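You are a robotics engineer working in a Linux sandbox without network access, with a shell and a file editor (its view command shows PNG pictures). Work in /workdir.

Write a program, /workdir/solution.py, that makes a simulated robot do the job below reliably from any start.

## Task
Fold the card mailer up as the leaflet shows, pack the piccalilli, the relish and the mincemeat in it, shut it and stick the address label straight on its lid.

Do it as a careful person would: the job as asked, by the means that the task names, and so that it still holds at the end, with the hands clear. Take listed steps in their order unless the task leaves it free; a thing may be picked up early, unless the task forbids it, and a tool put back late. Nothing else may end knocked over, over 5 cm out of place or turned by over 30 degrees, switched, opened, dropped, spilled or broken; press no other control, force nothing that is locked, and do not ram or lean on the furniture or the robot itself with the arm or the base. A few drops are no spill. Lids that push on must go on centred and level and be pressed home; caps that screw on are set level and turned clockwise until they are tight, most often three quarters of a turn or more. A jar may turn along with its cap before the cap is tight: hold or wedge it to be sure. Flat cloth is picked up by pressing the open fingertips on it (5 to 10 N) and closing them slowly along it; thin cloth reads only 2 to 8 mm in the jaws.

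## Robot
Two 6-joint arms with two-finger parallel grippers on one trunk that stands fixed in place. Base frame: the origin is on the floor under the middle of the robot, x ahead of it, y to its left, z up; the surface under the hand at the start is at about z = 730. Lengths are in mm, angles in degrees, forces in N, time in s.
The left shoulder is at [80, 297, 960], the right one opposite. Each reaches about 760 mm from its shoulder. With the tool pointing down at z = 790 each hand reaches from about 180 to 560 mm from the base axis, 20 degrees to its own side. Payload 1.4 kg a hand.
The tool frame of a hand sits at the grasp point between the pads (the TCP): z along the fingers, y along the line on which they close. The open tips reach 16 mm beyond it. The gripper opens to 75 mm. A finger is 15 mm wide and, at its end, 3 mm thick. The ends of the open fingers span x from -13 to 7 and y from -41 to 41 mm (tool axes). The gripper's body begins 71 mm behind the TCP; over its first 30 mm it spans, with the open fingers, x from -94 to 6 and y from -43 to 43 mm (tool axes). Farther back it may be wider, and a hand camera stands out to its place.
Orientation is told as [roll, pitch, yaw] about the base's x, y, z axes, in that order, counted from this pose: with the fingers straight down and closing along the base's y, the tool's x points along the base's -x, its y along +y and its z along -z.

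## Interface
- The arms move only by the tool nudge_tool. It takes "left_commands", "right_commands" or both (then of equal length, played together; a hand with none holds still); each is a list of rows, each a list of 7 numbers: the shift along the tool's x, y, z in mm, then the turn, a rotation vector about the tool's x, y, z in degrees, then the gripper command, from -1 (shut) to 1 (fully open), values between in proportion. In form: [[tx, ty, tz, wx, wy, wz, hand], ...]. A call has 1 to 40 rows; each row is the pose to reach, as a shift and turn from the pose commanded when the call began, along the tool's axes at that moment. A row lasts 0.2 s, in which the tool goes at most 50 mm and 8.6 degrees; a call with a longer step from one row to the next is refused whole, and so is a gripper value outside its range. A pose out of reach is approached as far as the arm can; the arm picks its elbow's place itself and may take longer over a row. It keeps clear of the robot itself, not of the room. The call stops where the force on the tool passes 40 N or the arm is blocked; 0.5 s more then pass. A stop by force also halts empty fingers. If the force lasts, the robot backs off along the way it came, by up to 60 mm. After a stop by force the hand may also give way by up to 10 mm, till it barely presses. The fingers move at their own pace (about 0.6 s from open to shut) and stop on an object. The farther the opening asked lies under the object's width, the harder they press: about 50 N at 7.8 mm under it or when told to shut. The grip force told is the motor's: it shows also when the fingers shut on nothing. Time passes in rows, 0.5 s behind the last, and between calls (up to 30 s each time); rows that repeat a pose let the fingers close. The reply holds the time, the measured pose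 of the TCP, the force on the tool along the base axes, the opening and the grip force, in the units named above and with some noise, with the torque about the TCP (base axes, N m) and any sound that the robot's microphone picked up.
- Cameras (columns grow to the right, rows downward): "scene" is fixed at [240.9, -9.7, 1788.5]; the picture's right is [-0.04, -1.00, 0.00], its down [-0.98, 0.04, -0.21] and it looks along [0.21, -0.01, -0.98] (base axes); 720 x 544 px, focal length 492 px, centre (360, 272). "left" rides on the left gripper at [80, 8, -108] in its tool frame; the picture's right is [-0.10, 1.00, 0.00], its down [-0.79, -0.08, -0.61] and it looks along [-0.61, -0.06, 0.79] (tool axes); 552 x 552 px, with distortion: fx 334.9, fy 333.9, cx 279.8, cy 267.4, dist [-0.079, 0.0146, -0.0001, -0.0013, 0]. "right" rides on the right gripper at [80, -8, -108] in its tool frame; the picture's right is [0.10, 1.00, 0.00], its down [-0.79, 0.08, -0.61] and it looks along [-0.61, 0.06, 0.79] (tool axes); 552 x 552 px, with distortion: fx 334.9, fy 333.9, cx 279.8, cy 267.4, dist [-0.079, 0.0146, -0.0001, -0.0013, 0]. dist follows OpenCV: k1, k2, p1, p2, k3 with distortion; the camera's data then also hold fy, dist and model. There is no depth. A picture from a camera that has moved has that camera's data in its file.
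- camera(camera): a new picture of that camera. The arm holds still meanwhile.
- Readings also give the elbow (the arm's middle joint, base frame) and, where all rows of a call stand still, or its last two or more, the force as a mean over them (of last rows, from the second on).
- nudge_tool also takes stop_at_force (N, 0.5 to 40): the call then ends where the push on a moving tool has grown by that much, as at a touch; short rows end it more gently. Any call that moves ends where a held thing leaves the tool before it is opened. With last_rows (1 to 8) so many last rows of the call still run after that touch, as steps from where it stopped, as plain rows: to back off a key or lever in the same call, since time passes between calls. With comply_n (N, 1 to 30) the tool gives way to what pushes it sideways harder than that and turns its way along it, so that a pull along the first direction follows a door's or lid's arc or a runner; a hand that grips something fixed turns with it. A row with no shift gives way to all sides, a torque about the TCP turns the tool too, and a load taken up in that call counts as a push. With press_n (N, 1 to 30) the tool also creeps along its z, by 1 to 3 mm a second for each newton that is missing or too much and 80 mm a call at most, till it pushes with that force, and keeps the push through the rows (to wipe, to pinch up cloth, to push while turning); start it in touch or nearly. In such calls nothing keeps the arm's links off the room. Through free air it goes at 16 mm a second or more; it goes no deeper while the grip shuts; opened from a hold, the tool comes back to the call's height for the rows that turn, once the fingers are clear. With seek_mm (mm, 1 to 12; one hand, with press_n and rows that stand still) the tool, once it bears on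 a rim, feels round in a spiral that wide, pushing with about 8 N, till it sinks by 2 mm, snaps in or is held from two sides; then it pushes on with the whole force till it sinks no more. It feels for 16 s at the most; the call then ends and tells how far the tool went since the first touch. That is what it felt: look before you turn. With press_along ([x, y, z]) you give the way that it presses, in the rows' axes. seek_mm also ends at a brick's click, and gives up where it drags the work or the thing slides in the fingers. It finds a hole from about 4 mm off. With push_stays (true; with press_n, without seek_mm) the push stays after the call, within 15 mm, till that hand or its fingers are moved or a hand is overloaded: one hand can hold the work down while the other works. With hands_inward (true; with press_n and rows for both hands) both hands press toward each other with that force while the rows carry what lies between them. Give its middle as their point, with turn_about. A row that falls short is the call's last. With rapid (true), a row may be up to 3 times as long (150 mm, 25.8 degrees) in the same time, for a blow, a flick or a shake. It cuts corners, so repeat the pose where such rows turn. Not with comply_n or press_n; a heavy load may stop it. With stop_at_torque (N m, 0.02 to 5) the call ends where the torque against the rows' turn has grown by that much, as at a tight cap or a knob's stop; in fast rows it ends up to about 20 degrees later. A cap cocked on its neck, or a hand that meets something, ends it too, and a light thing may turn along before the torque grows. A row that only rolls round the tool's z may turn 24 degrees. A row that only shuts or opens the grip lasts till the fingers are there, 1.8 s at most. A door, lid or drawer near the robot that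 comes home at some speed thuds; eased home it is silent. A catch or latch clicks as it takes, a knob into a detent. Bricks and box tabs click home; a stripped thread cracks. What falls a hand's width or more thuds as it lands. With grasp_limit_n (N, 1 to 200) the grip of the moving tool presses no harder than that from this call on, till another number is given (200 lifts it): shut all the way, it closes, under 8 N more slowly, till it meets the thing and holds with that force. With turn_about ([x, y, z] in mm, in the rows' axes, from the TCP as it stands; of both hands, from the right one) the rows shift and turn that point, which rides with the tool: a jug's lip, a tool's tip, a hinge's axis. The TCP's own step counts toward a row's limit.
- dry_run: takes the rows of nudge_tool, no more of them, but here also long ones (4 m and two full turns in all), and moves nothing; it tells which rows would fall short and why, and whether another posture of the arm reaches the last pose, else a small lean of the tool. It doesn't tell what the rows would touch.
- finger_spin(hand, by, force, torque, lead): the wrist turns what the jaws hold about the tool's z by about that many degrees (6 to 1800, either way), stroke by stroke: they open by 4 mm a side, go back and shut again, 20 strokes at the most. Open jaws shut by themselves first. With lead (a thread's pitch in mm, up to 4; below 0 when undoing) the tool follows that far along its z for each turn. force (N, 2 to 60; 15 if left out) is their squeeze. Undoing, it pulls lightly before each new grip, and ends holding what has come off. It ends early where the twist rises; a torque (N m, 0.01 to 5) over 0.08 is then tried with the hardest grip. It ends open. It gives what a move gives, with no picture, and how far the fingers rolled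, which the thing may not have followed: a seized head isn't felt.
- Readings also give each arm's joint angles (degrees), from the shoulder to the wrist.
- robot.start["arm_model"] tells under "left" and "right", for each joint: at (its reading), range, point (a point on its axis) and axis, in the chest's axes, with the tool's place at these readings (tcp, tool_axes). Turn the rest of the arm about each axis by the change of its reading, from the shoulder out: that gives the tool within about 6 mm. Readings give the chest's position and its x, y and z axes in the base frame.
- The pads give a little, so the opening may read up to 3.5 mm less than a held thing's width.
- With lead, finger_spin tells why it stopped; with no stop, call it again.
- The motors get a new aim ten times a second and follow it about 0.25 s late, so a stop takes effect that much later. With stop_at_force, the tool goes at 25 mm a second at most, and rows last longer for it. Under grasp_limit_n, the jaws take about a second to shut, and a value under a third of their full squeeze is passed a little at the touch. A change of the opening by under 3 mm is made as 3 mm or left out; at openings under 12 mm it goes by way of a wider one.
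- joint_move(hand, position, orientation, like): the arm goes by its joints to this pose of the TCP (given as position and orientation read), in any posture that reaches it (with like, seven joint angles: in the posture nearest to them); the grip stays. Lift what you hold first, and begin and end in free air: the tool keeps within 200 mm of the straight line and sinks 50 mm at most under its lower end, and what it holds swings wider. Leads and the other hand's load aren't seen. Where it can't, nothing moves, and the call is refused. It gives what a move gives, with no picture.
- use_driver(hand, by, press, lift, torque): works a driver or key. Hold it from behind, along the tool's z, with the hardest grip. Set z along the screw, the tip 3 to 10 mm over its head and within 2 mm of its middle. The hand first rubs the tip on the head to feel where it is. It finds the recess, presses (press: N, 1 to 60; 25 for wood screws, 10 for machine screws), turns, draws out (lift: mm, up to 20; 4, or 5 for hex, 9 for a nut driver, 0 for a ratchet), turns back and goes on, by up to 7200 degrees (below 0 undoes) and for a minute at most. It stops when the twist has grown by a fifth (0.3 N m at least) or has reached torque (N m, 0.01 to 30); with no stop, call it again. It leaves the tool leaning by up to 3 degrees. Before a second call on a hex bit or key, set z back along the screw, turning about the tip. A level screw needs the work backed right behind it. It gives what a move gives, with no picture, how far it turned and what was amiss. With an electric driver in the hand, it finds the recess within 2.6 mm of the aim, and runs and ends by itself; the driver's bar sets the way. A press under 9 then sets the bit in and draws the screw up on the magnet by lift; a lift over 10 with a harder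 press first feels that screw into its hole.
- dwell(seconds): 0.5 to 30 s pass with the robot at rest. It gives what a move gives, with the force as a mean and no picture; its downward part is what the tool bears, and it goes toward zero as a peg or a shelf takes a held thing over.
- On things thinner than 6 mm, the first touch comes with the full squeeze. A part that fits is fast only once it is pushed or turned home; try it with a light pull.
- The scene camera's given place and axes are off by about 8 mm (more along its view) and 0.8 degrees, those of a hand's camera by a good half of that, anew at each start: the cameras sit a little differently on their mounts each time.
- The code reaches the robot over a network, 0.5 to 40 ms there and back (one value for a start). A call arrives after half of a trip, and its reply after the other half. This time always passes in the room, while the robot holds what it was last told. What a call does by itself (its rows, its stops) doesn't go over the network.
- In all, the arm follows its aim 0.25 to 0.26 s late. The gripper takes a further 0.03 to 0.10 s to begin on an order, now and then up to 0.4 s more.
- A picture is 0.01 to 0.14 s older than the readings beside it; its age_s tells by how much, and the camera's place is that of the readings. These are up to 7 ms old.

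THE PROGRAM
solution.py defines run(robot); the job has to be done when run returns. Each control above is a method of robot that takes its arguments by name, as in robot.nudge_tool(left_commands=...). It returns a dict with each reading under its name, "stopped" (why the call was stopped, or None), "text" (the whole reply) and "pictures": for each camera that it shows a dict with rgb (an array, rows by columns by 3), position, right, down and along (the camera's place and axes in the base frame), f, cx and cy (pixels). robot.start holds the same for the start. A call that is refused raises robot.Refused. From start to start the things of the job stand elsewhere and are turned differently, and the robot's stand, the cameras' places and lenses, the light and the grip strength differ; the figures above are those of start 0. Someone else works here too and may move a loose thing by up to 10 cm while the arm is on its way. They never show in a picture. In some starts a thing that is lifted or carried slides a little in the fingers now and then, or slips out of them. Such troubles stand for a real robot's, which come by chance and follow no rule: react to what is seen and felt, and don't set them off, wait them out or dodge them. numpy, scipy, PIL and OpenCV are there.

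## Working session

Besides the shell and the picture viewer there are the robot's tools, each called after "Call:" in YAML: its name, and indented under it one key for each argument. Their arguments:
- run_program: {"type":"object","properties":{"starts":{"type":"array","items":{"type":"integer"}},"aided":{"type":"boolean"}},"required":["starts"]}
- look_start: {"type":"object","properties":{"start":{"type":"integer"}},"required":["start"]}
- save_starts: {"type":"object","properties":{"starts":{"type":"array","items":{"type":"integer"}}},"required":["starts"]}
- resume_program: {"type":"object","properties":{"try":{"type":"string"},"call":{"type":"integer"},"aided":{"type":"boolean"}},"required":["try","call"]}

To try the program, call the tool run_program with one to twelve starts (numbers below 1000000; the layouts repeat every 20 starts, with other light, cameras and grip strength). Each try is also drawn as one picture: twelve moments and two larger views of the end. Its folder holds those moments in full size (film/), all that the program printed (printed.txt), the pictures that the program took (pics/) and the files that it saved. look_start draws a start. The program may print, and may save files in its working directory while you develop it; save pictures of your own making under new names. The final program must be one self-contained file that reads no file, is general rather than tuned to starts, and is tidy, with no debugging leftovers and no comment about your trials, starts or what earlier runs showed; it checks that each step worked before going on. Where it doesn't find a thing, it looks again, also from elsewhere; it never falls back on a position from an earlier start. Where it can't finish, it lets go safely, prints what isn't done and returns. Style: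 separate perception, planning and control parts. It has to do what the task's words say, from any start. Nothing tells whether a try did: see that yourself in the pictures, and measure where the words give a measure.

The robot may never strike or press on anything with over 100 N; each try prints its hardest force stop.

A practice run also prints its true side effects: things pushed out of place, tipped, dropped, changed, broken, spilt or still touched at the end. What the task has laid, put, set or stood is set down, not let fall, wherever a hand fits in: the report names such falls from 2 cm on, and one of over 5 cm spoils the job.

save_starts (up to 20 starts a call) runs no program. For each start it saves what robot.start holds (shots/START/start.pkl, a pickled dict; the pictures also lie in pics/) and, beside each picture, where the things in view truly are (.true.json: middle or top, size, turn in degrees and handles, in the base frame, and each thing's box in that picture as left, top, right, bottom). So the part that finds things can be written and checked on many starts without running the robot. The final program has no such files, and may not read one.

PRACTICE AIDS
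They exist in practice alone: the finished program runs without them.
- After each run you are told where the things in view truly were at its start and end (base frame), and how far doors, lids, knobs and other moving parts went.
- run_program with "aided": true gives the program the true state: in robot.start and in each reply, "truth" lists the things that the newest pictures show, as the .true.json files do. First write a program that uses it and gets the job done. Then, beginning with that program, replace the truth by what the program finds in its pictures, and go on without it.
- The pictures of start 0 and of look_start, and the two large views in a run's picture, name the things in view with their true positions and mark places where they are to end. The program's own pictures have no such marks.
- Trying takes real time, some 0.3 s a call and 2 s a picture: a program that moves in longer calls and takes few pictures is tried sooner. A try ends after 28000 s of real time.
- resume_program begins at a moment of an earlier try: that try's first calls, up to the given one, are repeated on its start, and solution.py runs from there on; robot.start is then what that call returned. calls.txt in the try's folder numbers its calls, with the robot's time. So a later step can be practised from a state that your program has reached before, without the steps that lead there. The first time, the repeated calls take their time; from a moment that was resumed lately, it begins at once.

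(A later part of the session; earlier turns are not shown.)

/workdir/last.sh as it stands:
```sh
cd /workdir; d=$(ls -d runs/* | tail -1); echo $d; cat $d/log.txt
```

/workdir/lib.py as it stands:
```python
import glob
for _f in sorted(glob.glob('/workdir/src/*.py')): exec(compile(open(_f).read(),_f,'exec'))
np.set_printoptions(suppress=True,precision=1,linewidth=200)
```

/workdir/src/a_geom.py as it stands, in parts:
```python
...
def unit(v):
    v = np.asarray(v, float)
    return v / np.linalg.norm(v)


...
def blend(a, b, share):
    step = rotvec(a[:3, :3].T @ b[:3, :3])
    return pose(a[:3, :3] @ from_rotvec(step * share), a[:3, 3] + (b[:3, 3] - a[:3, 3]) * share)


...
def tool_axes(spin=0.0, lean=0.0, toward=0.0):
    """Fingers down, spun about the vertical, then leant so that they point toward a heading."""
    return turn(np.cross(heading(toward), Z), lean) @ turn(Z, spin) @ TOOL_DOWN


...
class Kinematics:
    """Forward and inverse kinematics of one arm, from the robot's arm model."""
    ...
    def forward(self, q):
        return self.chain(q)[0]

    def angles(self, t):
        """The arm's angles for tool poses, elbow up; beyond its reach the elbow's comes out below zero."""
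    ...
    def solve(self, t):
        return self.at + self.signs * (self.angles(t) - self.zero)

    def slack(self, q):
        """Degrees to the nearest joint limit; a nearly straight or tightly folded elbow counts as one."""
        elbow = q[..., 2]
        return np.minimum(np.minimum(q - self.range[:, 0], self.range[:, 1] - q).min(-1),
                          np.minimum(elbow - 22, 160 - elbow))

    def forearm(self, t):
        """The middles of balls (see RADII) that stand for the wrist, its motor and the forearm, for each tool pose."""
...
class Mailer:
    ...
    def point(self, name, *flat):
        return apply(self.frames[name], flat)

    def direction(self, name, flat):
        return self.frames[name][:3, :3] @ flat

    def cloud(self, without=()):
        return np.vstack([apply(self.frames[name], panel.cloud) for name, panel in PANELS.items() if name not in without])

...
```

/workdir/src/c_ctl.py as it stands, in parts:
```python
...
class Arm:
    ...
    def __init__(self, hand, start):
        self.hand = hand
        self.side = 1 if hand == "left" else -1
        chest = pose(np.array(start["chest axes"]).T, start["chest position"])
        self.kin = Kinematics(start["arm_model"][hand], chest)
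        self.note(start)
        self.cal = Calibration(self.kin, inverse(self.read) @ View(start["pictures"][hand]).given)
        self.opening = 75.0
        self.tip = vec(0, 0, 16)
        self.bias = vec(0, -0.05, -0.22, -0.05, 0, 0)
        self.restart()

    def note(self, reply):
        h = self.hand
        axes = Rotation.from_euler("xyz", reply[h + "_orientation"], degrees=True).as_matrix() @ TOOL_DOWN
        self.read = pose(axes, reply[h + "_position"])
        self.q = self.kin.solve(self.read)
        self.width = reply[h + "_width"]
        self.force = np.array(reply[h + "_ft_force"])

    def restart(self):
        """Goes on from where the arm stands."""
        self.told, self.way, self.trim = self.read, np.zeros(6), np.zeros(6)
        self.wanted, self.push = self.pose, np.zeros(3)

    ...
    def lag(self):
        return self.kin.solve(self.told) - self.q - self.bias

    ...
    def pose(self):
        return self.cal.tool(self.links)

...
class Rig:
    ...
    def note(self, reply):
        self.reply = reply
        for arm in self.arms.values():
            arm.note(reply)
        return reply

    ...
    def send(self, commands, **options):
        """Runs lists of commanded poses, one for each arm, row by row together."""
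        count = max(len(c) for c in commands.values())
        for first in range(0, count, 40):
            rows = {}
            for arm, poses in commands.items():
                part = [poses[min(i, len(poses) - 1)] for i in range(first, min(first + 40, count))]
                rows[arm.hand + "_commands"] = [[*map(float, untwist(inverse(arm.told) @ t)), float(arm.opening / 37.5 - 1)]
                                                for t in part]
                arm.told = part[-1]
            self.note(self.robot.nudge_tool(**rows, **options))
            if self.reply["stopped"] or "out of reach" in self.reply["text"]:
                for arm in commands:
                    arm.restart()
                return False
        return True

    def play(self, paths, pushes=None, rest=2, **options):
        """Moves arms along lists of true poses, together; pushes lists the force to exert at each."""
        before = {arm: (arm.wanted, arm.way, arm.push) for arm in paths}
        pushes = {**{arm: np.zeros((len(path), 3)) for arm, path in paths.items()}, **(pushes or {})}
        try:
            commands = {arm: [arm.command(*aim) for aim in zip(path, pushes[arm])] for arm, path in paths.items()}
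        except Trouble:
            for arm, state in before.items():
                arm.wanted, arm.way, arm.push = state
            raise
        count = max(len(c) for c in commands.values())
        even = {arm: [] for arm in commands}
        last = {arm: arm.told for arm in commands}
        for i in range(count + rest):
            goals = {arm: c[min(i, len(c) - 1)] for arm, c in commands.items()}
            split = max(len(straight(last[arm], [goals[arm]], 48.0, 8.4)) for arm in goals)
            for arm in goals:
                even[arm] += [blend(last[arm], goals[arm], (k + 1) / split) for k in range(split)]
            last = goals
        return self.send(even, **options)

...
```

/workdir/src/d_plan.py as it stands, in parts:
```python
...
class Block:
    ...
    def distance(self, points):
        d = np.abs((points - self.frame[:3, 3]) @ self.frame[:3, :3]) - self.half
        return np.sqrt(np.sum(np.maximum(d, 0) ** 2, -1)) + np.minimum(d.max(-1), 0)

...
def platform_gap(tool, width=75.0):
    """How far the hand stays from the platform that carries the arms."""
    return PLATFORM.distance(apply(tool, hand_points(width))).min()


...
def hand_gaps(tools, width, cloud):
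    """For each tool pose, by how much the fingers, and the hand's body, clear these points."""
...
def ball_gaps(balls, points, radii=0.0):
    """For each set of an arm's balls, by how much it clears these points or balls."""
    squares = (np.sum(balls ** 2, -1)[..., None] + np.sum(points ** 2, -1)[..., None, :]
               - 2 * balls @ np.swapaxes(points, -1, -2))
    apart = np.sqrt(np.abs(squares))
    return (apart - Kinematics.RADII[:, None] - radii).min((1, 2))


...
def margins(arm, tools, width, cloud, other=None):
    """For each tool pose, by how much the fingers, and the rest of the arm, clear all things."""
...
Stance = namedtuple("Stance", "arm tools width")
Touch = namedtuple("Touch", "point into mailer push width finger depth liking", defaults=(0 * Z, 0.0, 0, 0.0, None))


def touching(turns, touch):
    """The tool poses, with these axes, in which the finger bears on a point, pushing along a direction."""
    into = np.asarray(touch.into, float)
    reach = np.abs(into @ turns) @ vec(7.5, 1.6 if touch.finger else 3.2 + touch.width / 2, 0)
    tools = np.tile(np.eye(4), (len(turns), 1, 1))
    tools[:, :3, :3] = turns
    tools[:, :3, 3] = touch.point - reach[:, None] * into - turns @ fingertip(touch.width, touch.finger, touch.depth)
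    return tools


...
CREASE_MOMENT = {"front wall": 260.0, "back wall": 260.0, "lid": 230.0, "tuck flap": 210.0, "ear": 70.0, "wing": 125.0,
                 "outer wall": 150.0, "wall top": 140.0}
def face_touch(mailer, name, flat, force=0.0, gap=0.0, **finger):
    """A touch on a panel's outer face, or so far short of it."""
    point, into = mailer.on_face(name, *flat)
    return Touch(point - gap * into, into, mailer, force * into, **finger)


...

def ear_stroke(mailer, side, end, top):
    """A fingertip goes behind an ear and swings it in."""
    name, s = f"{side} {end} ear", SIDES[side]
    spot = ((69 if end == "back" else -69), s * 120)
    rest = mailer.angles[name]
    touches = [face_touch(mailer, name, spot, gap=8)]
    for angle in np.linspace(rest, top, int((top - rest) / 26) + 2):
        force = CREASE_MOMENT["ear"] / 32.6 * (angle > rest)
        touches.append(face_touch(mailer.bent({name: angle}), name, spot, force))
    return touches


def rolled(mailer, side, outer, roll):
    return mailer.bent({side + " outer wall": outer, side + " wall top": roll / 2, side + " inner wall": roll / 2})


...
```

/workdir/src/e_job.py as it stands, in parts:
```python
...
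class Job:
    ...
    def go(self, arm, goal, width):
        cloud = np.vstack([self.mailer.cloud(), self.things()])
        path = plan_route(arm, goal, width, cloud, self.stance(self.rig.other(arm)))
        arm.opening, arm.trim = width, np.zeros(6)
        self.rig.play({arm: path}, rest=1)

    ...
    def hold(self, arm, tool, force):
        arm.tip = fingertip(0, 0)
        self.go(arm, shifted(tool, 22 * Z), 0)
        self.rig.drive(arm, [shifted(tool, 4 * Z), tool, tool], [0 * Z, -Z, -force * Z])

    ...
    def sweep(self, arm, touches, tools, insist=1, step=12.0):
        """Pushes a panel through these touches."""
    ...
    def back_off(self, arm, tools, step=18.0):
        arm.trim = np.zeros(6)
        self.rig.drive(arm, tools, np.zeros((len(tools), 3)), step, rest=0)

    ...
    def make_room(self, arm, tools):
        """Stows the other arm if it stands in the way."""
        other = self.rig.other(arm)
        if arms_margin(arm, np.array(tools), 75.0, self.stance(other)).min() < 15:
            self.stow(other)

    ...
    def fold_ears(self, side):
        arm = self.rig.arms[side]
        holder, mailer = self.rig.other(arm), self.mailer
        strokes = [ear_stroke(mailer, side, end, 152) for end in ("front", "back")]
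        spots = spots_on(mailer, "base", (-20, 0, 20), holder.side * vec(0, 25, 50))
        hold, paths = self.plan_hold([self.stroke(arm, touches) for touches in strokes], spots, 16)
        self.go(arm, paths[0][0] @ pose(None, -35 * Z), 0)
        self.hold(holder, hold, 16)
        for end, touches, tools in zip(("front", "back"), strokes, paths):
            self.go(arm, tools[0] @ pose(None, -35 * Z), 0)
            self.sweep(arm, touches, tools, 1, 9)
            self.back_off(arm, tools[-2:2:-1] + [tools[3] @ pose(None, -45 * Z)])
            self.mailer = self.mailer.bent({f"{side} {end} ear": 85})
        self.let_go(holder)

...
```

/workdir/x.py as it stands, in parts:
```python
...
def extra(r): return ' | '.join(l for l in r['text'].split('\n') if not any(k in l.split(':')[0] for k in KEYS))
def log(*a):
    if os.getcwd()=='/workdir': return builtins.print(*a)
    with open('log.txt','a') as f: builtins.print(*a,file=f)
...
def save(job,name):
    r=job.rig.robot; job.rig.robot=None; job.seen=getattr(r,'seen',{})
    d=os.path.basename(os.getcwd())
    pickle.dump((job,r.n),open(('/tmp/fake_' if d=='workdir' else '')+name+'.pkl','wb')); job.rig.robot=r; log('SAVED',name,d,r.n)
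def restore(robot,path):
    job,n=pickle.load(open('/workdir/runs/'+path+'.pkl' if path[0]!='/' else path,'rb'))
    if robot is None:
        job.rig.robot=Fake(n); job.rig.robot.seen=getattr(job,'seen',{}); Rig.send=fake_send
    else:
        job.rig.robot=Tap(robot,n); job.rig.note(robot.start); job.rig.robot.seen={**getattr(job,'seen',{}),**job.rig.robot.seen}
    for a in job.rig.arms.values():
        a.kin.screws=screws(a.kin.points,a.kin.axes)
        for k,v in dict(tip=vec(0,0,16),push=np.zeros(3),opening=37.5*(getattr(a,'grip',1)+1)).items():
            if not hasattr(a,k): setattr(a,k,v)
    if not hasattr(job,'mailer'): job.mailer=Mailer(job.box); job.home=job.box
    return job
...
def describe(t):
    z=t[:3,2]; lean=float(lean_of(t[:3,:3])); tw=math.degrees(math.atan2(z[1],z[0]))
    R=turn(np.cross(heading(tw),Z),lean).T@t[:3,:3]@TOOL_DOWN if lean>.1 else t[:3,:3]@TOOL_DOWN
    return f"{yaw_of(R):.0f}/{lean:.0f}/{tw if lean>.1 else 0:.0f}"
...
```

View /workdir/runs/035_start2/film.png

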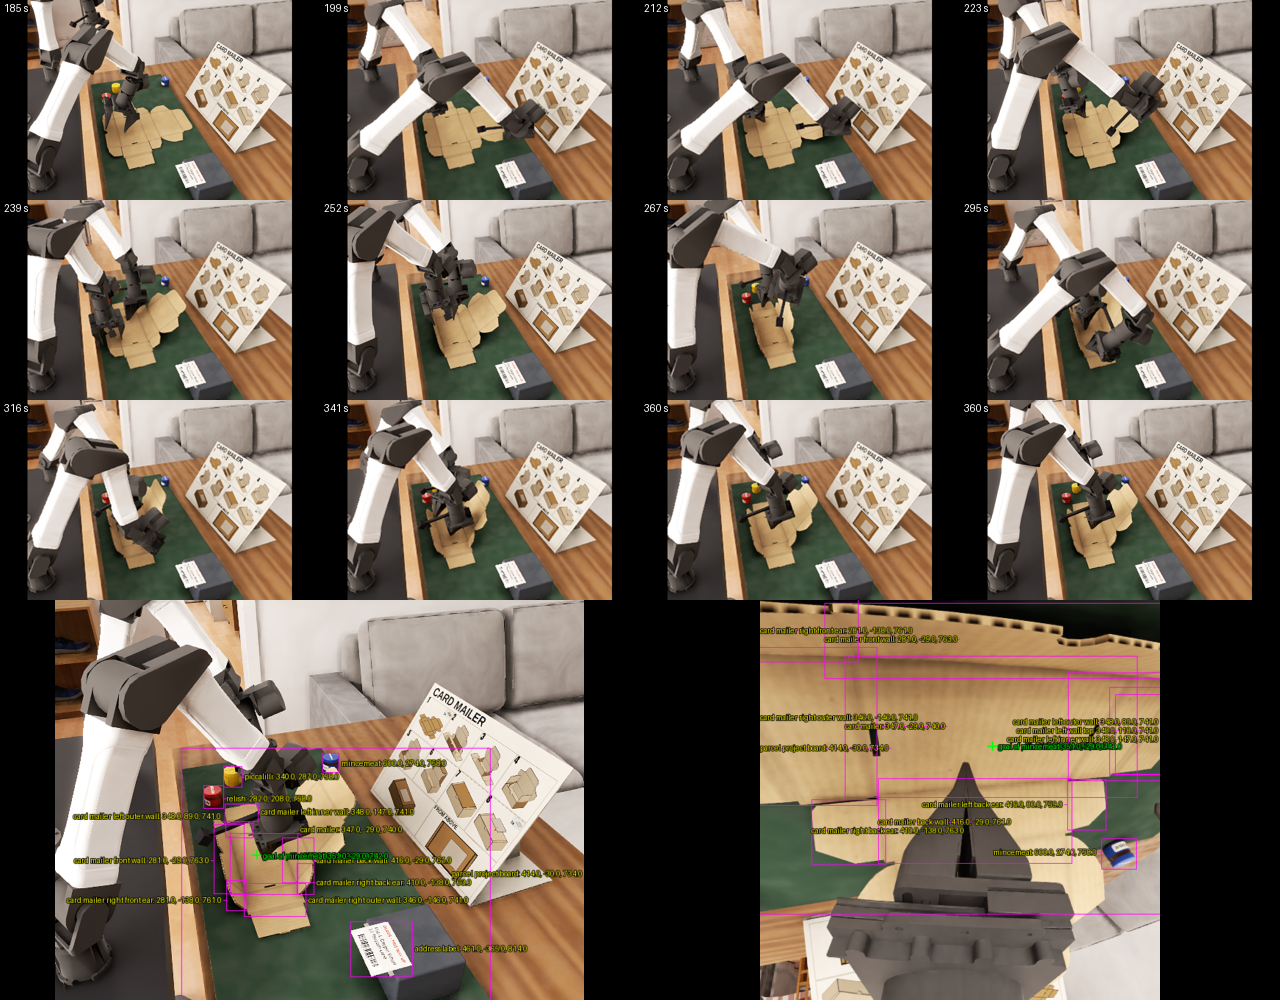

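```bash
cd /workdir && python - <<'E'
import re
p='src/d_plan.py'; s=open(p).read()
s=s.replace('''Touch = namedtuple("Touch", "point into mailer push width finger depth liking", defaults=(0 * Z, 0.0, 0, 0.0, None))
''','''Touch = namedtuple("Touch", "point into mailer push width finger depth liking overlap",
                   defaults=(0 * Z, 0.0, 0, 0.0, None, 0.0))


def bulge(turns, into, finger=0):
    """By how much a finger stands out toward a face for each millimetre back from its end."""
    dx, dy, dz = (into @ turns).T
    return 0.39 * np.maximum(-dx, 0) + 0.19 * (np.maximum(finger * dy, 0) if finger else np.abs(dy)) - dz


def tip_first(into, most, finger=0):
    """A liking for postures in which the end of the finger, rather than its shank, meets a face."""
    def cost(turns):
        out = bulge(turns, into, finger)
        return np.where(out <= most, 12 * np.maximum(out + 0.25 - most, 0) ** 2 / 0.25, np.inf)
    return cost
''')
s=s.replace('''    tools = np.tile(np.eye(4), (len(turns), 1, 1))
''','''    reach += touch.overlap * np.maximum(bulge(turns, into, touch.finger), 0)
    tools = np.tile(np.eye(4), (len(turns), 1, 1))
''')
a=s.index('def ear_stroke'); b=s.index('def rolled')
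s=s[:a]+'''def ear_stroke(mailer, side, end, top):
    """A fingertip goes behind an ear and swings it in, bearing low so that the wall stays up."""
    name, s = f"{side} {end} ear", SIDES[side]
    rest, touches = mailer.angles[name], []
    for angle, gap in [(rest, 13)] + [(a, 0) for a in np.linspace(rest, top, int((top - rest) / 26) + 2)]:
        bent = mailer.bent({name: angle})
        spot = ((1 if end == "back" else -1) * np.interp(angle, (0, 90), (70, 65)), s * 119)
        force = CREASE_MOMENT["ear"] / 31.6 * (angle > rest)
        liking = tip_first(bent.direction(name, Z), np.interp(angle, (60, 120), (0.55, 0.05)))
        touches.append(face_touch(bent, name, spot, force, gap, liking=liking, overlap=24))
    return touches


'''+s[b:]
open(p,'w').write(s)
p='src/e_job.py'; s=open(p).read()
s=s.replace("ear_stroke(mailer, side, end, 152)","ear_stroke(mailer, side, end, 158)")
s=s.replace('''        self.go(arm, paths[0][0] @ pose(None, -35 * Z), 0)
        self.hold(holder, hold, 16)''','''        self.make_room(arm, paths[0][:1])
        self.go(arm, paths[0][0] @ pose(None, -45 * Z), 0)
        self.hold(holder, hold, 16)''')
s=s.replace('''            self.go(arm, tools[0] @ pose(None, -35 * Z), 0)
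            self.sweep(arm, touches, tools, 1, 9)
            self.back_off(arm, tools[-2:2:-1] + [tools[3] @ pose(None, -45 * Z)])
''','''            self.go(arm, tools[0] @ pose(None, -45 * Z), 0)
            self.sweep(arm, touches[:1], tools[:1], 0, 12)
            self.sweep(arm, touches[1:5], tools[1:5], 0, 9)
            self.sweep(arm, touches[5:], tools[5:], 1, 9)
            self.back_off(arm, tools[-2:3:-1] + [tools[4] @ pose(None, -50 * Z)])
            self.report(arm, "off")
''')
open(p,'w').write(s)
p='src/c_ctl.py'; s=open(p).read()
s=s.replace('''            if self.reply["stopped"] or "out of reach" in self.reply["text"]:
''','''            if self.reply["stopped"] or f"row {len(part)}:" in self.reply["text"]:
''')
open(p,'w').write(s)
E
grep -rh "out of reach" runs/*/log.txt | cut -c1-260 | sort | uniq | head -12
cat > solution.py <<'E'
import sys; sys.path.insert(0,'/workdir')
from x import *
def run(robot):
    job=restore(robot,'035_start2/b'); rig=job.rig
    if robot:
        for a in (job.right,):
            log('lag',a.lag.round(2),a.way)
            t=a.told; o=Rotation.from_matrix(t[:3,:3]@TOOL_DOWN).as_euler('xyz',degrees=True)
            r=rig.note(rig.robot.joint_move(hand=a.hand,position=list(map(float,t[:3,3])),orientation=list(map(float,o)))); log(extra(r),'lag',a.lag.round(2))
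            for d in (15,-15):
                q=a.kin.solve(a.told)+d*vec(.2,-.1,-.1,.2,.2,.2); rig.send({a:[blend(a.told,a.kin.forward(q),k/5) for k in (1,2,3,4,5,5,5)]}); log('lag',a.lag.round(2))
    for side in ('right','left'): job.fold_ears(side); job.observe()
    save(job,'c')
    log('time',rig.reply['time'])
if __name__=='__main__': run(None)
E
time python solution.py
```

```text
   call 103 nudge_tool right hand out of reach, approached as far as the arm can: row 4 (row 4: the arm would meet the other arm; short by 11.0 mm and 2.0 degrees)
   call 105 nudge_tool right hand out of reach, approached as far as the arm can: row 1 (row 1: the arm would meet the other arm; short by 18.0 mm and 2.0 degrees)
   call 130 nudge_tool right hand out of reach, approached as far as the arm can: row 1 (row 1: the arm would meet the other arm; short by 9.0 mm and 1.0 degrees)
   call 131 nudge_tool right hand out of reach, approached as far as the arm can: row 1 (row 1: the arm would meet the other arm; short by 19.0 mm and 2.0 degrees)
   call 137 nudge_tool right hand out of reach, approached as far as the arm can: row 4 (row 4: the arm would meet the other arm; short by 10.0 mm and 2.0 degrees)
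   call 138 nudge_tool right hand out of reach, approached as far as the arm can: row 1 (row 1: the arm would meet the other arm; short by 32.0 mm and 6.0 degrees)
   call 141 nudge_tool left hand out of reach, approached as far as the arm can: row 5 (row 5: the arm would meet the other arm; short by 12.0 mm and 2.0 degrees)
   call 67 nudge_tool right hand out of reach, approached as far as the arm can: row 25 (row 25: the arm would meet the robot's body; short by 4.0 mm and 1.0 degrees)
   call 70 nudge_tool right hand out of reach, approached as far as the arm can: row 26 (row 26: the arm would meet the robot's body; short by 9.0 mm and 2.0 degrees)
   call 71 nudge_tool right hand out of reach, approached as far as the arm can: row 3 (row 3: the arm would meet the robot's body; short by 8.0 mm and 0.0 degrees)
   call 72 nudge_tool right hand out of reach, approached as far as the arm can: row 1 (row 1: the arm would meet the robot's body; short by 4.0 mm and 2.0 degrees)
   call 88 nudge_tool right hand out of reach, approached as far as the arm can: row 2 (row 2: the arm would meet the robot's body; short by 13.0 mm and 1.0 degrees)
   hold l 18 -0/20/-60
   push r 0 100/15/-20 100/15/0 100/15/40 100/15/60 100/15/80 100/15/100 100/30/100
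   push r 0 -40/30/120 -60/30/80 -60/15/40 -60/30/40
   hold r 16 -0/10/60
   push l 0 -100/15/-40 -120/15/-60 -120/15/-80 -120/15/-100 -120/30/-100
   push l 0 40/30/-120 60/30/-100 60/30/-80 60/15/-60 60/15/-40 60/30/-40 60/45/-40
SAVED c workdir 135
time 74.8
real	0m10.155s
user	0m7.729s
sys	0m2.549s
```

```bash
cd /workdir && sed -i 's/or f"row {len(part)}:" in self.reply/or "out of reach" in self.reply/' src/c_ctl.py && grep -n "out of reach" src/c_ctl.py; sed -n 86,91p runs/035_start2/calls.txt
```

```text
155:            if self.reply["stopped"] or "out of reach" in self.reply["text"]:
86 223.3 s nudge_tool
87 223.3 s camera
88 226.2 s nudge_tool
89 230.2 s nudge_tool
90 233.6 s nudge_tool
91 238.9 s nudge_tool
```

Call:
resume_program:
  try: "035_start2"
  call: 105
  aided: true

```text
start 2: the program crashed; ended at 351 s after 29 calls; force stops 0; side effects: parcel is still touched; picture: runs/036_start2/film.png
truly, at the start (base frame, mm): card mailer middle [347.0, -30.0, 740.0], turned -90.0 degrees; piccalilli middle [340.0, 287.0, 758.0], turned 177.0 degrees; card mailer inside top [351.0, -30.0, 742.0], turned -90.0 degrees; relish middle [282.0, 208.0, 758.0], turned -91.0 degrees; mincemeat middle [600.0, 274.0, 758.0], turned -96.0 degrees; address label middle [461.0, -365.0, 814.0], turned -90.0 degrees; card mailer left inner wall middle [348.0, 147.0, 740.0], turned to -0.0 degrees (shut 90.0, open 0.0); card mailer right outer wall middle [346.0, -147.0, 740.0], turned to 0.0 degrees (shut 90.0, open 0.0); card mailer right front ear middle [270.0, -139.0, 740.0], turned to -0.0 degrees (shut 90.0, open 0.0); card mailer front wall middle [269.0, -29.0, 740.0], turned to 0.0 degrees (shut 90.0, open 0.0); card mailer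 right wall top middle [346.0, -177.0, 740.0], turned to -0.0 degrees (shut 90.0, open 0.0); card mailer left wall top middle [348.0, 118.0, 740.0], turned to -0.0 degrees (shut 90.0, open 0.0); card mailer right inner wall middle [346.0, -206.0, 740.0], turned to -0.0 degrees (shut 90.0, open 0.0); card mailer right back ear middle [423.0, -140.0, 740.0], turned to 0.0 degrees (shut 90.0, open 0.0); card mailer left outer wall middle [347.0, 88.0, 740.0], turned to 0.0 degrees (shut 90.0, open 0.0); card mailer back wall middle [425.0, -30.0, 740.0], turned to -0.0 degrees (shut 90.0, open 0.0)
truly, at the end (base frame, mm): card mailer middle [348.0, -29.0, 740.0], turned -89.0 degrees; piccalilli middle [340.0, 287.0, 758.0], turned 177.0 degrees; card mailer inside top [352.0, -29.0, 742.0], turned -89.0 degrees; relish middle [282.0, 208.0, 758.0], turned -91.0 degrees; mincemeat middle [600.0, 274.0, 758.0], turned -96.0 degrees; address label middle [461.0, -365.0, 814.0], turned -90.0 degrees; card mailer front wall middle [289.0, -29.0, 766.0], turned to 73.6 degrees (shut 90.0, open 0.0); card mailer left front ear middle [291.0, 80.0, 765.0], turned to 7.2 degrees (shut 90.0, open 0.0); card mailer right back ear middle [397.0, -118.0, 774.0], turned to 85.1 degrees (shut 90.0, open 0.0); card mailer back wall middle [415.0, -28.0, 762.0], turned to 54.8 degrees (shut 90.0, open 0.0); parcel project board middle [414.0, -30.0, 734.0], turned -90.0 degrees; card mailer right outer wall middle [349.0, -146.0, 741.0], turned to 0.5 degrees (shut 90.0, open 0.0); card mailer left outer wall middle [347.0, 89.0, 740.0], turned to 0.0 degrees (shut 90.0, open 0.0); card mailer right front ear middle [293.0, -139.0, 765.0], turned to 6.8 degrees (shut 90.0, open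 0.0); card mailer left wall top middle [347.0, 119.0, 741.0], turned to 1.4 degrees (shut 90.0, open 0.0); card mailer left inner wall middle [347.0, 148.0, 741.0], turned to 0.4 degrees (shut 90.0, open 0.0)
truly, parts that move: card mailer left inner wall turns from 90 (shut) to 0 (open) degrees: -0 at the start, -0 to 0.5 on the way, 0.4 at the end; card mailer right outer wall turns from 90 (shut) to 0 (open) degrees: 0 at the start, -1.3 to 0.5 on the way, 0.5 at the end; card mailer right front ear turns from 90 (shut) to 0 (open) degrees: -0 at the start, -5.7 to 22.5 on the way, 6.8 at the end; card mailer front wall turns from 90 (shut) to 0 (open) degrees: 0 at the start, 0 to 137.6 on the way, 73.6 at the end; card mailer right wall top turns from 90 (shut) to 0 (open) degrees: -0 at the start, -0 to 1.2 on the way, 1.2 at the end; card mailer left wall top turns from 90 (shut) to 0 (open) degrees: -0 at the start, -0.4 to 1.4 on the way, 1.4 at the end; card mailer right inner wall turns from 90 (shut) to 0 (open) degrees: -0 at the start, -0 to -0 on the way, -0 at the end; card mailer right back ear turns from 90 (shut) to 0 (open) degrees: 0 at the start, -1.2 to 163.6 on the way, 85.1 at the end
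Traceback (most recent call last):
  File "solution.py", line 12, in run
    for side in ('right','left'): job.fold_ears(side); job.observe()
                                  ~~~~~~~~~~~~~^^^^^^
  File "/workdir/src/e_job.py", line 182, in fold_ears
    self.go(arm, tools[0] @ pose(None, -45 * Z), 0)
    ~~~~~~~^^^^^^^^^^^^^^^^^^^^^^^^^^^^^^^^^^^^^^^^
  File "/workdir/src/e_job.py", line 42, in go
    path = plan_route(arm, goal, width, cloud, self.stance(self.rig.other(arm)))
  File "/workdir/src/d_plan.py", line 270, in plan_route
    raise Trouble(f"the {arm.hand} hand finds no free way to {np.round(goal[:3, 3])}")
lib.Trouble: the left hand finds no free way to [454. 128. 782.]
```

```bash
cd /workdir && sh last.sh
```

```text
runs/036_start2
lag [-0.4 -0.6 -0.5 -1.1 -2.   0.7] [-1. -1. -1.  1. -1. -1.]
 lag [-0.4 -0.6 -0.2 -0.9 -1.4  0.5]
lag [ 0.3 -1.1 -1.4  1.3  0.7  0.4]
lag [-0.3  0.3  0.2 -0.5 -1.2 -0.5]
   hold l 18 -0/20/-60
   push r 0 100/15/-20 100/15/0 100/15/40 100/15/60 100/15/80 100/15/100 100/30/100
   push r 0 -40/30/120 -60/30/80 -60/15/40 -60/30/40
sweep t=299 r [ -84. -121.    9.] miss [-3. -2. -0.] felt [ 0. -0. -1.] w0 M[348, -29, 740] y-90 t0 bw=68 fw=73
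sweep t=301 r [ -48. -121.   17.] miss [-14.  -6.  -3.] felt [ 2.  3. -0.] w0 M[348, -29, 740] y-89 t0 bw=68 fw=96 rfe=22
sweep t=305 r [-64. -75.  10.] miss [-25. -15.  -6.] felt [ 3.  4. -1.] w0 M[348, -29, 741] y-89 t0 bw=68 fw=105 rfe=13
off t=307 r [ -31. -118.   69.] miss [ 5. 10.  2.] felt [-0. -1.  0.] w0 M[348, -29, 740] y-89 t0 bw=68 fw=74 rfe=7
sweep t=314 r [  85. -118.    9.] miss [0. 0. 4.] felt [0. 0. 0.] w0 M[348, -29, 740] y-89 t0 bw=68 fw=73
sweep t=317 r [  29. -105.   19.] miss [-5.  5. -2.] felt [-0.  1.  1.] w0 M[348, -29, 740] y-89 t0 bw=74 fw=73 rbe=69 rfe=7
sweep t=321 r [ 48. -60.  18.] miss [ 6. -0.  1.] felt [1. 2. 1.] w0 M[348, -29, 740] y-89 t0 bw=55 fw=73 rbe=164 rfe=7
off t=323 r [  33. -116.   70.] miss [8. 3. 0.] felt [-1. -1.  1.] w0 M[348, -29, 740] y-89 t0 bw=55 fw=73 rbe=85 rfe=7
observe 0.6 M[348, -29, 740] y-89 t0 bw=55 fw=73 rbe=85 rfe=7
   hold r 25 0/20/60
   push l 0 -100/15/-40 -100/15/-60 -100/15/-80 -100/15/-100 -100/30/-100
   push l 0 -20/45/-120 0/45/-100 0/45/-80 0/30/-60 -0/15/-40 -0/15/-20 0/30/-20
sweep t=343 l [-83. 123.   8.] miss [-1.  4. -0.] felt [ 0. -0. -0.] w0 M[348, -29, 740] y-89 t0 bw=55 fw=73 rbe=85 rfe=7
sweep t=345 l [-49. 115.  17.] miss [-16.  -0.  -3.] felt [ 3. -1.  0.] w0 M[348, -29, 740] y-89 t0 bw=55 fw=96 lfe=23 rbe=85 rfe=7
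sweep t=349 l [-64.  76.   9.] miss [-26.  16.  -7.] felt [ 3. -4. -0.] w0 M[348, -29, 741] y-89 t0 bw=55 fw=105 lfe=13 rbe=85 rfe=7
off t=351 l [-36. 120.  68.] miss [ 0. -7.  0.] felt [0. 1. 1.] w0 M[348, -29, 740] y-89 t0 bw=55 fw=74 lfe=7 rbe=85 rfe=7
```

```bash
cd /workdir && python - <<'E'
p='src/d_plan.py'; s=open(p).read()
a=s.index('Touch = namedtuple'); b=s.index('def touching')
s=s[:a]+'''Touch = namedtuple("Touch", "point into mailer push width finger depth liking", defaults=(0 * Z, 0.0, 0, 0.0, None))


def tip_first(into, beyond=0 * Z, most=0.05):
    """A liking for postures in which the shut fingers meet a face with their ends: their shanks lean away from it,
    or out beyond its edge."""
    def cost(turns):
        dx, dy, dz = (into @ turns).T
        bulge = 0.39 * np.maximum(-dx, 0) + 0.23 * np.abs(dy) - dz + 0.8 * np.minimum(turns[:, :, 2] @ beyond, 0)
        return np.where(bulge <= most, 50 * np.maximum(bulge + 0.25 - most, 0) ** 2, np.inf)
    return cost


'''+s[b:]
s=s.replace('''    reach += touch.overlap * np.maximum(bulge(turns, into, touch.finger), 0)
''','')
a=s.index('def ear_stroke'); b=s.index('def rolled')
s=s[:a]+'''def ear_stroke(mailer, side, end, top):
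    """A fingertip goes behind an ear and swings it in, bearing low so that the wall stays as it is."""
    name, s = f"{side} {end} ear", SIDES[side]
    rest, touches = mailer.angles[name], []
    for angle, gap in [(rest, 15)] + [(a, 0) for a in np.linspace(rest, top, int((top - rest) / 26) + 2)]:
        bent = mailer.bent({name: angle})
        spot = ((1 if end == "back" else -1) * (np.interp(angle, (0, 90), (68, 64)) + gap / 3), s * 121)
        force = CREASE_MOMENT["ear"] / 33.6 * (angle > rest)
        liking = tip_first(bent.direction(name, Z), bent.direction(name, s * Y))
        touches.append(face_touch(bent, name, spot, force, gap, liking=liking))
    return touches


'''+s[b:]
open(p,'w').write(s)
E
cat > solution.py <<'E'
import sys; sys.path.insert(0,'/workdir')
from x import *
def run(robot):
    job=restore(robot,'035_start2/b'); rig=job.rig
    job.fold_ears('right'); job.observe({'back wall':55}); save(job,'c1')
    job.fold_ears('left'); job.observe()
    save(job,'c')
    log('time',rig.reply['time'])
if __name__=='__main__': run(None)
E
time python solution.py
```

```text
   hold l 29 30/10/-30
   push r 0 20/58/100 0/45/80 -0/30/80
   push r 0 -40/30/120 -40/30/140 -60/30/100 -60/30/80 -60/30/60 -60/45/60
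   ARMS right -15 117
SAVED c1 workdir 120
   hold r 26 -0/10/60
   push l 0 -80/30/-40 -80/30/-20 -100/30/-40 -120/30/-80 -120/30/-100
   push l 0 0/45/-100 -20/58/-100 0/45/-100 20/30/-80 20/30/-60 20/15/-40 20/30/-40
SAVED c workdir 134
time 73.5
real	0m11.954s
user	0m9.540s
sys	0m2.427s
```

Call:
resume_program:
  try: "035_start2"
  call: 105
  aided: true

```text
start 2: the program crashed; ended at 321 s after 17 calls; force stops 0; side effects: none; picture: runs/037_start2/film.png
truly, at the start (base frame, mm): card mailer middle [347.0, -30.0, 740.0], turned -90.0 degrees; piccalilli middle [340.0, 287.0, 758.0], turned 177.0 degrees; card mailer inside top [351.0, -30.0, 742.0], turned -90.0 degrees; relish middle [282.0, 208.0, 758.0], turned -91.0 degrees; mincemeat middle [600.0, 274.0, 758.0], turned -96.0 degrees; address label middle [461.0, -365.0, 814.0], turned -90.0 degrees; card mailer left inner wall middle [348.0, 147.0, 740.0], turned to -0.0 degrees (shut 90.0, open 0.0); card mailer right outer wall middle [346.0, -147.0, 740.0], turned to 0.0 degrees (shut 90.0, open 0.0); card mailer right front ear middle [270.0, -139.0, 740.0], turned to -0.0 degrees (shut 90.0, open 0.0); card mailer front wall middle [269.0, -29.0, 740.0], turned to 0.0 degrees (shut 90.0, open 0.0); card mailer right wall top middle [346.0, -177.0, 740.0], turned to -0.0 degrees (shut 90.0, open 0.0); card mailer left wall top middle [348.0, 118.0, 740.0], turned to -0.0 degrees (shut 90.0, open 0.0); card mailer right inner wall middle [346.0, -206.0, 740.0], turned to -0.0 degrees (shut 90.0, open 0.0); card mailer right back ear middle [423.0, -140.0, 740.0], turned to 0.0 degrees (shut 90.0, open 0.0); card mailer left outer wall middle [347.0, 88.0,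 740.0], turned to 0.0 degrees (shut 90.0, open 0.0); card mailer back wall middle [425.0, -30.0, 740.0], turned to -0.0 degrees (shut 90.0, open 0.0)
truly, at the end (base frame, mm): card mailer middle [348.0, -29.0, 740.0], turned -90.0 degrees; piccalilli middle [340.0, 287.0, 758.0], turned 177.0 degrees; card mailer inside top [352.0, -29.0, 742.0], turned -90.0 degrees; relish middle [282.0, 208.0, 758.0], turned -91.0 degrees; mincemeat middle [600.0, 274.0, 758.0], turned -96.0 degrees; address label middle [461.0, -365.0, 814.0], turned -90.0 degrees; card mailer front wall middle [283.0, -29.0, 763.0], turned to 59.9 degrees (shut 90.0, open 0.0); card mailer right back ear middle [407.0, -138.0, 765.0], turned to 11.0 degrees (shut 90.0, open 0.0); card mailer right wall top middle [349.0, -176.0, 741.0], turned to -0.0 degrees (shut 90.0, open 0.0); card mailer back wall middle [411.0, -28.0, 764.0], turned to 63.9 degrees (shut 90.0, open 0.0); card mailer right outer wall middle [349.0, -146.0, 741.0], turned to 0.1 degrees (shut 90.0, open 0.0); card mailer right inner wall middle [349.0, -205.0, 741.0], turned to -0.0 degrees (shut 90.0, open 0.0); card mailer right front ear middle [304.0, -119.0, 773.0], turned to 83.8 degrees (shut 90.0, open 0.0); card mailer right lid wing middle [445.0, -127.0, 834.0], turned to 0.0 degrees (shut 90.0, open 0.0); parcel project board middle [414.0, -30.0, 734.0], turned -90.0 degrees; card mailer left front ear middle [282.0, 80.0, 762.0], turned to -0.9 degrees (shut 90.0, open 0.0)
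truly, parts that move: card mailer left inner wall turns from 90 (shut) to 0 (open) degrees: -0 at the start, -0 to 0.4 on the way, 0.4 at the end; card mailer right outer wall turns from 90 (shut) to 0 (open) degrees: 0 at the start, 0 to 0.1 on the way, 0.1 at the end; card mailer right front ear turns from 90 (shut) to 0 (open) degrees: -0 at the start, -0.9 to 162.2 on the way, 83.8 at the end; card mailer front wall turns from 90 (shut) to 0 (open) degrees: 0 at the start, 0 to 73.2 on the way, 59.9 at the end; card mailer right wall top turns from 90 (shut) to 0 (open) degrees: -0 at the start, -0 to -0 on the way, -0 at the end; card mailer left wall top turns from 90 (shut) to 0 (open) degrees: -0 at the start, -0.4 to -0 on the way, -0.4 at the end; card mailer right inner wall turns from 90 (shut) to 0 (open) degrees: -0 at the start, -0 to -0 on the way, -0 at the end; card mailer right back ear turns from 90 (shut) to 0 (open) degrees: 0 at the start, -1.2 to 14.4 on the way, 11 at the end
Traceback (most recent call last):
  File "solution.py", line 6, in run
    job.fold_ears('left'); job.observe()
    ~~~~~~~~~~~~~^^^^^^^^
  File "/workdir/src/e_job.py", line 177, in fold_ears
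    hold, paths = self.plan_hold([self.stroke(arm, touches) for touches in strokes], spots, 16)
                                  ~~~~~~~~~~~^^^^^^^^^^^^^^
  File "/workdir/src/e_job.py", line 50, in stroke
    return Stroke(arm, touches, turns, self.things(), **ways)
  File "/workdir/src/d_plan.py", line 198, in __init__
    raise Trouble(f"the {arm.hand} hand has no room at {np.round(touch.point)}")
lib.Trouble: the left hand has no room at [270.  91. 751.]
```

```bash
cd /workdir && sh last.sh
```

```text
runs/037_start2
   hold l 29 30/10/-30
   push r 0 20/58/100 0/45/80 -0/30/80
   push r 0 -40/30/120 -40/30/140 -60/30/100 -60/30/80 -60/30/60 -60/45/60
sweep t=295 r [ -89. -131.   15.] miss [ -8. -10.   2.] felt [ 1.  8. -3.] w0 M[348, -29, 740] y-90 t0 bw=68 fw=73
sweep t=298 r [ -21. -108.   29.] miss [ 8. -1.  9.] felt [ 0.  5. -5.] w0 M[348, -29, 740] y-90 t0 bw=68 fw=73 rfe=67
sweep t=301 r [-42. -63.  20.] miss [-7. -3.  3.] felt [-0.  5. -5.] w0 M[348, -29, 740] y-90 t0 bw=68 fw=60 rfe=151
off t=303 r [ -27. -137.   68.] miss [ 6. -6.  5.] felt [-0.  3. -3.] w0 M[348, -29, 740] y-90 t0 bw=68 fw=60 rfe=84
sweep t=310 r [  80. -127.   16.] miss [-3. -7.  7.] felt [-0.  2. -0.] w0 M[348, -29, 740] y-90 t0 bw=68 fw=60 rfe=84
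sweep t=313 r [  14. -107.   26.] miss [-17.   2.   5.] felt [ 2.  5. -4.] w0 M[348, -29, 740] y-90 t0 bw=68 fw=60 rbe=14 rfe=84
sweep t=316 r [ 38. -65.  15.] miss [-1. -6. -2.] felt [ 5. 11. -6.] w0 M[348, -29, 740] y-90 t0 bw=64 fw=60 rbe=11 rfe=84
off t=318 r [  19. -137.   68.] miss [ 1. -6.  4.] felt [ 1.  3. -1.] w0 M[348, -29, 740] y-90 t0 bw=64 fw=60 rbe=11 rfe=84
observe 0.6 M[348, -29, 740] y-90 t0 bw=64 fw=60 rbe=11 rfe=84
SAVED c1 037_start2 122
```

```bash
cd /workdir && python - <<'E'
p='src/c_ctl.py'; s=open(p).read()
s=s.replace('''        self.bias = vec(0, -0.05, -0.22, -0.05, 0, 0)
''','''        self.bias = vec(0, -0.05, -0.22, -0.05, 0, 0)
        self.unsure = False
''')
s=s.replace('''                for arm in commands:
                    arm.restart()
                return False
        return True
''','''                for arm in commands:
                    arm.restart()
                    arm.unsure = True
                return False
        return True

    def anchor(self, arm):
        """After a call that ended early, gives the arm a command that is known again."""
        here = arm.read
        angles = Rotation.from_matrix(here[:3, :3] @ TOOL_DOWN).as_euler("xyz", degrees=True)
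        try:
            self.note(self.robot.joint_move(hand=arm.hand, position=here[:3, 3].tolist(), orientation=angles.tolist()))
        except self.robot.Refused:
            return
        arm.told, arm.unsure = here, False
''')
s=s.replace('''        before = {arm: (arm.wanted, arm.way, arm.push) for arm in paths}
''','''        for arm in paths:
            if arm.unsure:
                self.anchor(arm)
        before = {arm: (arm.wanted, arm.way, arm.push) for arm in paths}
''')
open(p,'w').write(s)
p='x.py'; s=open(p).read()
s=s.replace("dict(tip=vec(0,0,16),","dict(unsure=False,tip=vec(0,0,16),")
open(p,'w').write(s)
E
cat > t.py <<'E'
from x import *
job=restore(None,'037_start2/c1')
m=job.mailer
for t in ear_stroke(m,'left','front',158)[:3]:
    c=t.liking(ANY_WAY); ok=np.isfinite(c); tools=touching(ANY_WAY,t)[ok]
    a=job.left
    sl=a.kin.slack(a.cal.solve(tools)); f,r=margins(a,tools,0,np.vstack([t.mailer.cloud(),job.things()]))
    print(t.point,ok.sum(),(sl>4).sum(),((sl>4)&(r>-8)).sum())
    for i in np.argsort(-np.where(sl>4,r,-99))[:6]: print('  ',describe(tools[i]),round(sl[i]),round(f[i]),round(r[i]),round(platform_gap(tools[i],0)))
E
python t.py
```

```text
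[269.8  91.  750.6] 248 63 0
   -20/58/-80 5 0 -12 -2
   60/45/-80 5 -14 -12 24
   -140/58/-100 5 1 -17 20
   0/58/-80 6 -5 -23 -15
   20/58/-80 7 -7 -23 -15
   -120/58/-100 10 3 -24 40
[285.3  91.4 753.8] 248 67 0
   -80/45/-20 5 0 -10 -2
   -20/58/-80 8 -3 -12 2
   20/58/-80 10 -5 -12 0
   0/58/-80 9 -5 -12 1
   80/45/-80 6 -18 -12 63
   60/45/-80 9 -14 -12 40
[297.1  89.7 759.5] 324 108 39
   -140/30/-100 15 -3 32 40
   -120/30/-100 23 -4 30 59
   -120/30/-80 14 -3 27 40
   -100/30/-60 11 -5 22 45
   -100/30/-40 10 -5 19 27
   -100/30/-80 17 -4 17 64
```

```bash
cd /workdir && python - <<'E'
p='src/d_plan.py'; s=open(p).read()
a=s.index('def tip_first'); b=s.index('def touching')
s=s[:a]+'''def tip_first(finger, into, beyond=0 * Z, most=0.0):
    """A liking for postures in which a finger meets a face with its end: its shank leans away from the face, or out
    beyond its edge."""
    def cost(turns):
        dx, dy, dz = (into @ turns).T
        back = np.maximum(finger * dy, 0) if finger else np.abs(dy)
        bulge = 0.39 * np.maximum(-dx, 0) + 0.23 * back - dz + 0.3 * np.minimum(turns[:, :, 2] @ beyond, 0)
        return np.where(bulge <= most, 50 * np.maximum(bulge + 0.15 - most, 0) ** 2, np.inf)
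    return cost


'''+s[b:]
a=s.index('def ear_stroke'); b=s.index('def rolled')
s=s[:a]+'''def ear_stroke(mailer, side, end, top):
    """An open finger goes behind an ear and swings it in, bearing low so that the wall does not give way instead."""
    name, s, e = f"{side} {end} ear", SIDES[side], 1 if end == "back" else -1
    rest, touches = mailer.angles[name], []
    for angle in np.linspace(rest, top, int((top - rest) / 26) + 2):
        bent = mailer.bent({name: angle, end + " wall": np.interp(angle, (70, 150), (76, 64))})
        spot = (e * np.interp(angle, (0, 90), (68, 65)), s * 119)
        liking = tip_first(-s * e, bent.direction(name, Z), bent.direction(name, s * Y))
        touches.append(face_touch(bent, name, spot, CREASE_MOMENT["ear"] / 31.6 * (angle > rest), width=44.0,
                                  finger=-s * e, liking=liking))
    first = touches[0]
    overhang = (first.mailer.point(name, e * 98, s * 112, 0) - mailer.point(name, e * 98, s * 112, 0)) @ first.into
    back = unit(first.into * (1, 1, 0)) * (11 + max(overhang, 0))
    return [first._replace(point=first.point - back, mailer=mailer)] + touches


'''+s[b:]
open(p,'w').write(s)
p='src/e_job.py'; s=open(p).read()
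s=s.replace("self.go(arm, paths[0][0] @ pose(None, -45 * Z), 0)","self.go(arm, paths[0][0] @ pose(None, -50 * Z), 44)")
s=s.replace("self.go(arm, tools[0] @ pose(None, -45 * Z), 0)","self.go(arm, tools[0] @ pose(None, -50 * Z), 44)")
open(p,'w').write(s)
E
cat > solution.py <<'E'
import sys; sys.path.insert(0,'/workdir')
from x import *
def run(robot):
    job=restore(robot,'035_start2/b'); rig=job.rig
    job.right.unsure=robot is not None
    job.fold_ears('right'); job.observe({'back wall':55,'front wall':60}); save(job,'c1')
    job.fold_ears('left'); job.observe()
    save(job,'c')
    log('time',rig.reply['time'])
if __name__=='__main__': run(None)
E
time python solution.py
```

```text
   hold l 24 60/20/-60
   push r 0 -100/30/80 -80/30/60 -80/30/80 -80/15/80 -80/15/100 -80/15/120 -80/30/100
   push r 0 -40/30/140 -60/30/120 -80/15/80 -80/15/100 -80/15/80
SAVED c1 workdir 119Traceback (most recent call last):
  File "/workdir/solution.py", line 10, in <module>
    if __name__=='__main__': run(None)
                             ~~~^^^^^^
  File "/workdir/solution.py", line 7, in run
    job.fold_ears('left'); job.observe()
    ~~~~~~~~~~~~~^^^^^^^^
  File "/workdir/src/e_job.py", line 177, in fold_ears
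    hold, paths = self.plan_hold([self.stroke(arm, touches) for touches in strokes], spots, 16)
                                  ~~~~~~~~~~~^^^^^^^^^^^^^^
  File "/workdir/src/e_job.py", line 50, in stroke
    return Stroke(arm, touches, turns, self.things(), **ways)
  File "/workdir/src/d_plan.py", line 199, in __init__
    raise Trouble(f"the {arm.hand} hand has no room at {np.round(touch.point)}")
lib.Trouble: the left hand has no room at [266.  89. 756.]

real	0m4.729s
user	0m4.194s
sys	0m0.663s
```

```bash
cd /workdir && cat >> x.py <<'E'
def why(job,a,t,turns=None,n=6):
    turns=ANY_WAY if turns is None else turns
    c=t.liking(turns) if t.liking else np.zeros(len(turns)); ok=np.isfinite(c); tools=touching(turns,t)[ok]
    q=a.cal.solve(tools); sl=a.kin.slack(q); cloud=np.vstack([t.mailer.cloud(),job.things()]); f,r=margins(a,tools,t.width,cloud)
    print(t.point,'liked',ok.sum(),'reach',(sl>4).sum(),'room',((sl>4)&(r>-8)).sum())
    for i in np.argsort(-np.minimum(2*(sl-4),r+8))[:n]:
        T=tools[i:i+1]; b=a.kin.forearm(T)
        print('  ',describe(tools[i]),'slack',round(sl[i]),q[i].round(0),'fing',round(f[i]),'rest',round(r[i]),'plat',round(platform_gap(tools[i],t.width)),'platball',round((PLATFORM.distance(b)-Kinematics.RADII).min()),'body',hand_gaps(T,t.width,cloud)[1].round(0),'ball',ball_gaps(b,cloud).round(0))
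E
cat > t.py <<'E'
from x import *
job=restore(None,'037_start2/c1')
m=job.mailer
print(job.left.kin.range)
for t in ear_stroke(m,'left','front',158)[:2]: why(job,job.left,t)
for sp,l,tw in((90,15,0),(90,20,-40),(90,30,-60),(60,30,-60)):
    T=touching(tool_axes(sp,l,tw)[None],t); print(job.left.cal.solve(T),t.liking(T[:,:3,:3]))
E
python t.py
```

```text
[[-148.  173.]
 [ -88.  118.]
 [   2.  175.]
 [ -88.   88.]
 [   2.  178.]
 [-118.  118.]]
[265.5  88.8 756. ] liked 343 reach 105 room 1
   60/30/-20 slack 4 [ 44.  12. 156. -14. 101. 102.] fing 14 rest -7 plat 1 platball 57 body [54.] ball [135.]
   80/30/-60 slack 3 [ 27.  20. 157. -21.  73. 111.] fing 13 rest 5 plat 52 platball 68 body [17.] ball [96.]
   60/30/-40 slack 3 [ 36.  14. 157. -21.  87.  97.] fing 14 rest 1 plat 9 platball 63 body [36.] ball [117.]
   80/45/-80 slack 7 [ 15.  35. 153. -30.  50. 103.] fing -12 rest -12 plat 65 platball 61 body [0.] ball [54.]
   60/30/0 slack 10 [ 51.  14. 148.  -1. 112. 108.] fing 11 rest -12 plat -4 platball 58 body [66.] ball [137.]
   60/30/20 slack 5 [ 55.  19. 138.  16. 118. 113.] fing 9 rest -13 plat -5 platball 63 body [59.] ball [129.]
[289.4  89.4 756. ] liked 343 reach 108 room 10
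   60/30/0 slack 15 [ 47.  16. 145.  -2. 110. 103.] fing 3 rest 4 plat 12 platball 71 body [57.] ball [128.]
   60/30/20 slack 10 [ 51.  21. 135.  14. 117. 108.] fing 2 rest 11 plat 19 platball 77 body [50.] ball [122.]
   80/30/-60 slack 9 [ 24.  22. 151. -18.  72. 108.] fing 1 rest 1 plat 76 platball 86 body [13.] ball [95.]
   60/30/-20 slack 8 [ 40.  15. 152. -14.  99.  98.] fing 2 rest 11 plat 19 platball 72 body [51.] ball [128.]
   -80/30/-20 slack 15 [ 61.  22. 145. -10. 108. -23.] fing -6 rest 0 plat 8 platball 31 body [59.] ball [126.]
   60/30/-40 slack 7 [ 32.  17. 153. -19.  85.  94.] fing 0 rest 24 plat 32 platball 82 body [36.] ball [113.]
[[ 39.   18.5 139.1  11.7  98.4 128.4]] [1.]
[[ 31.7  17.7 147.7  -4.1  86.3 122.6]] [0.2]
[[ 23.7  22.6 153.2 -19.5  72.1 117.9]] [0.]
[[ 25.5  21.4 148.6 -14.3  72.9  89.6]] [inf]
```

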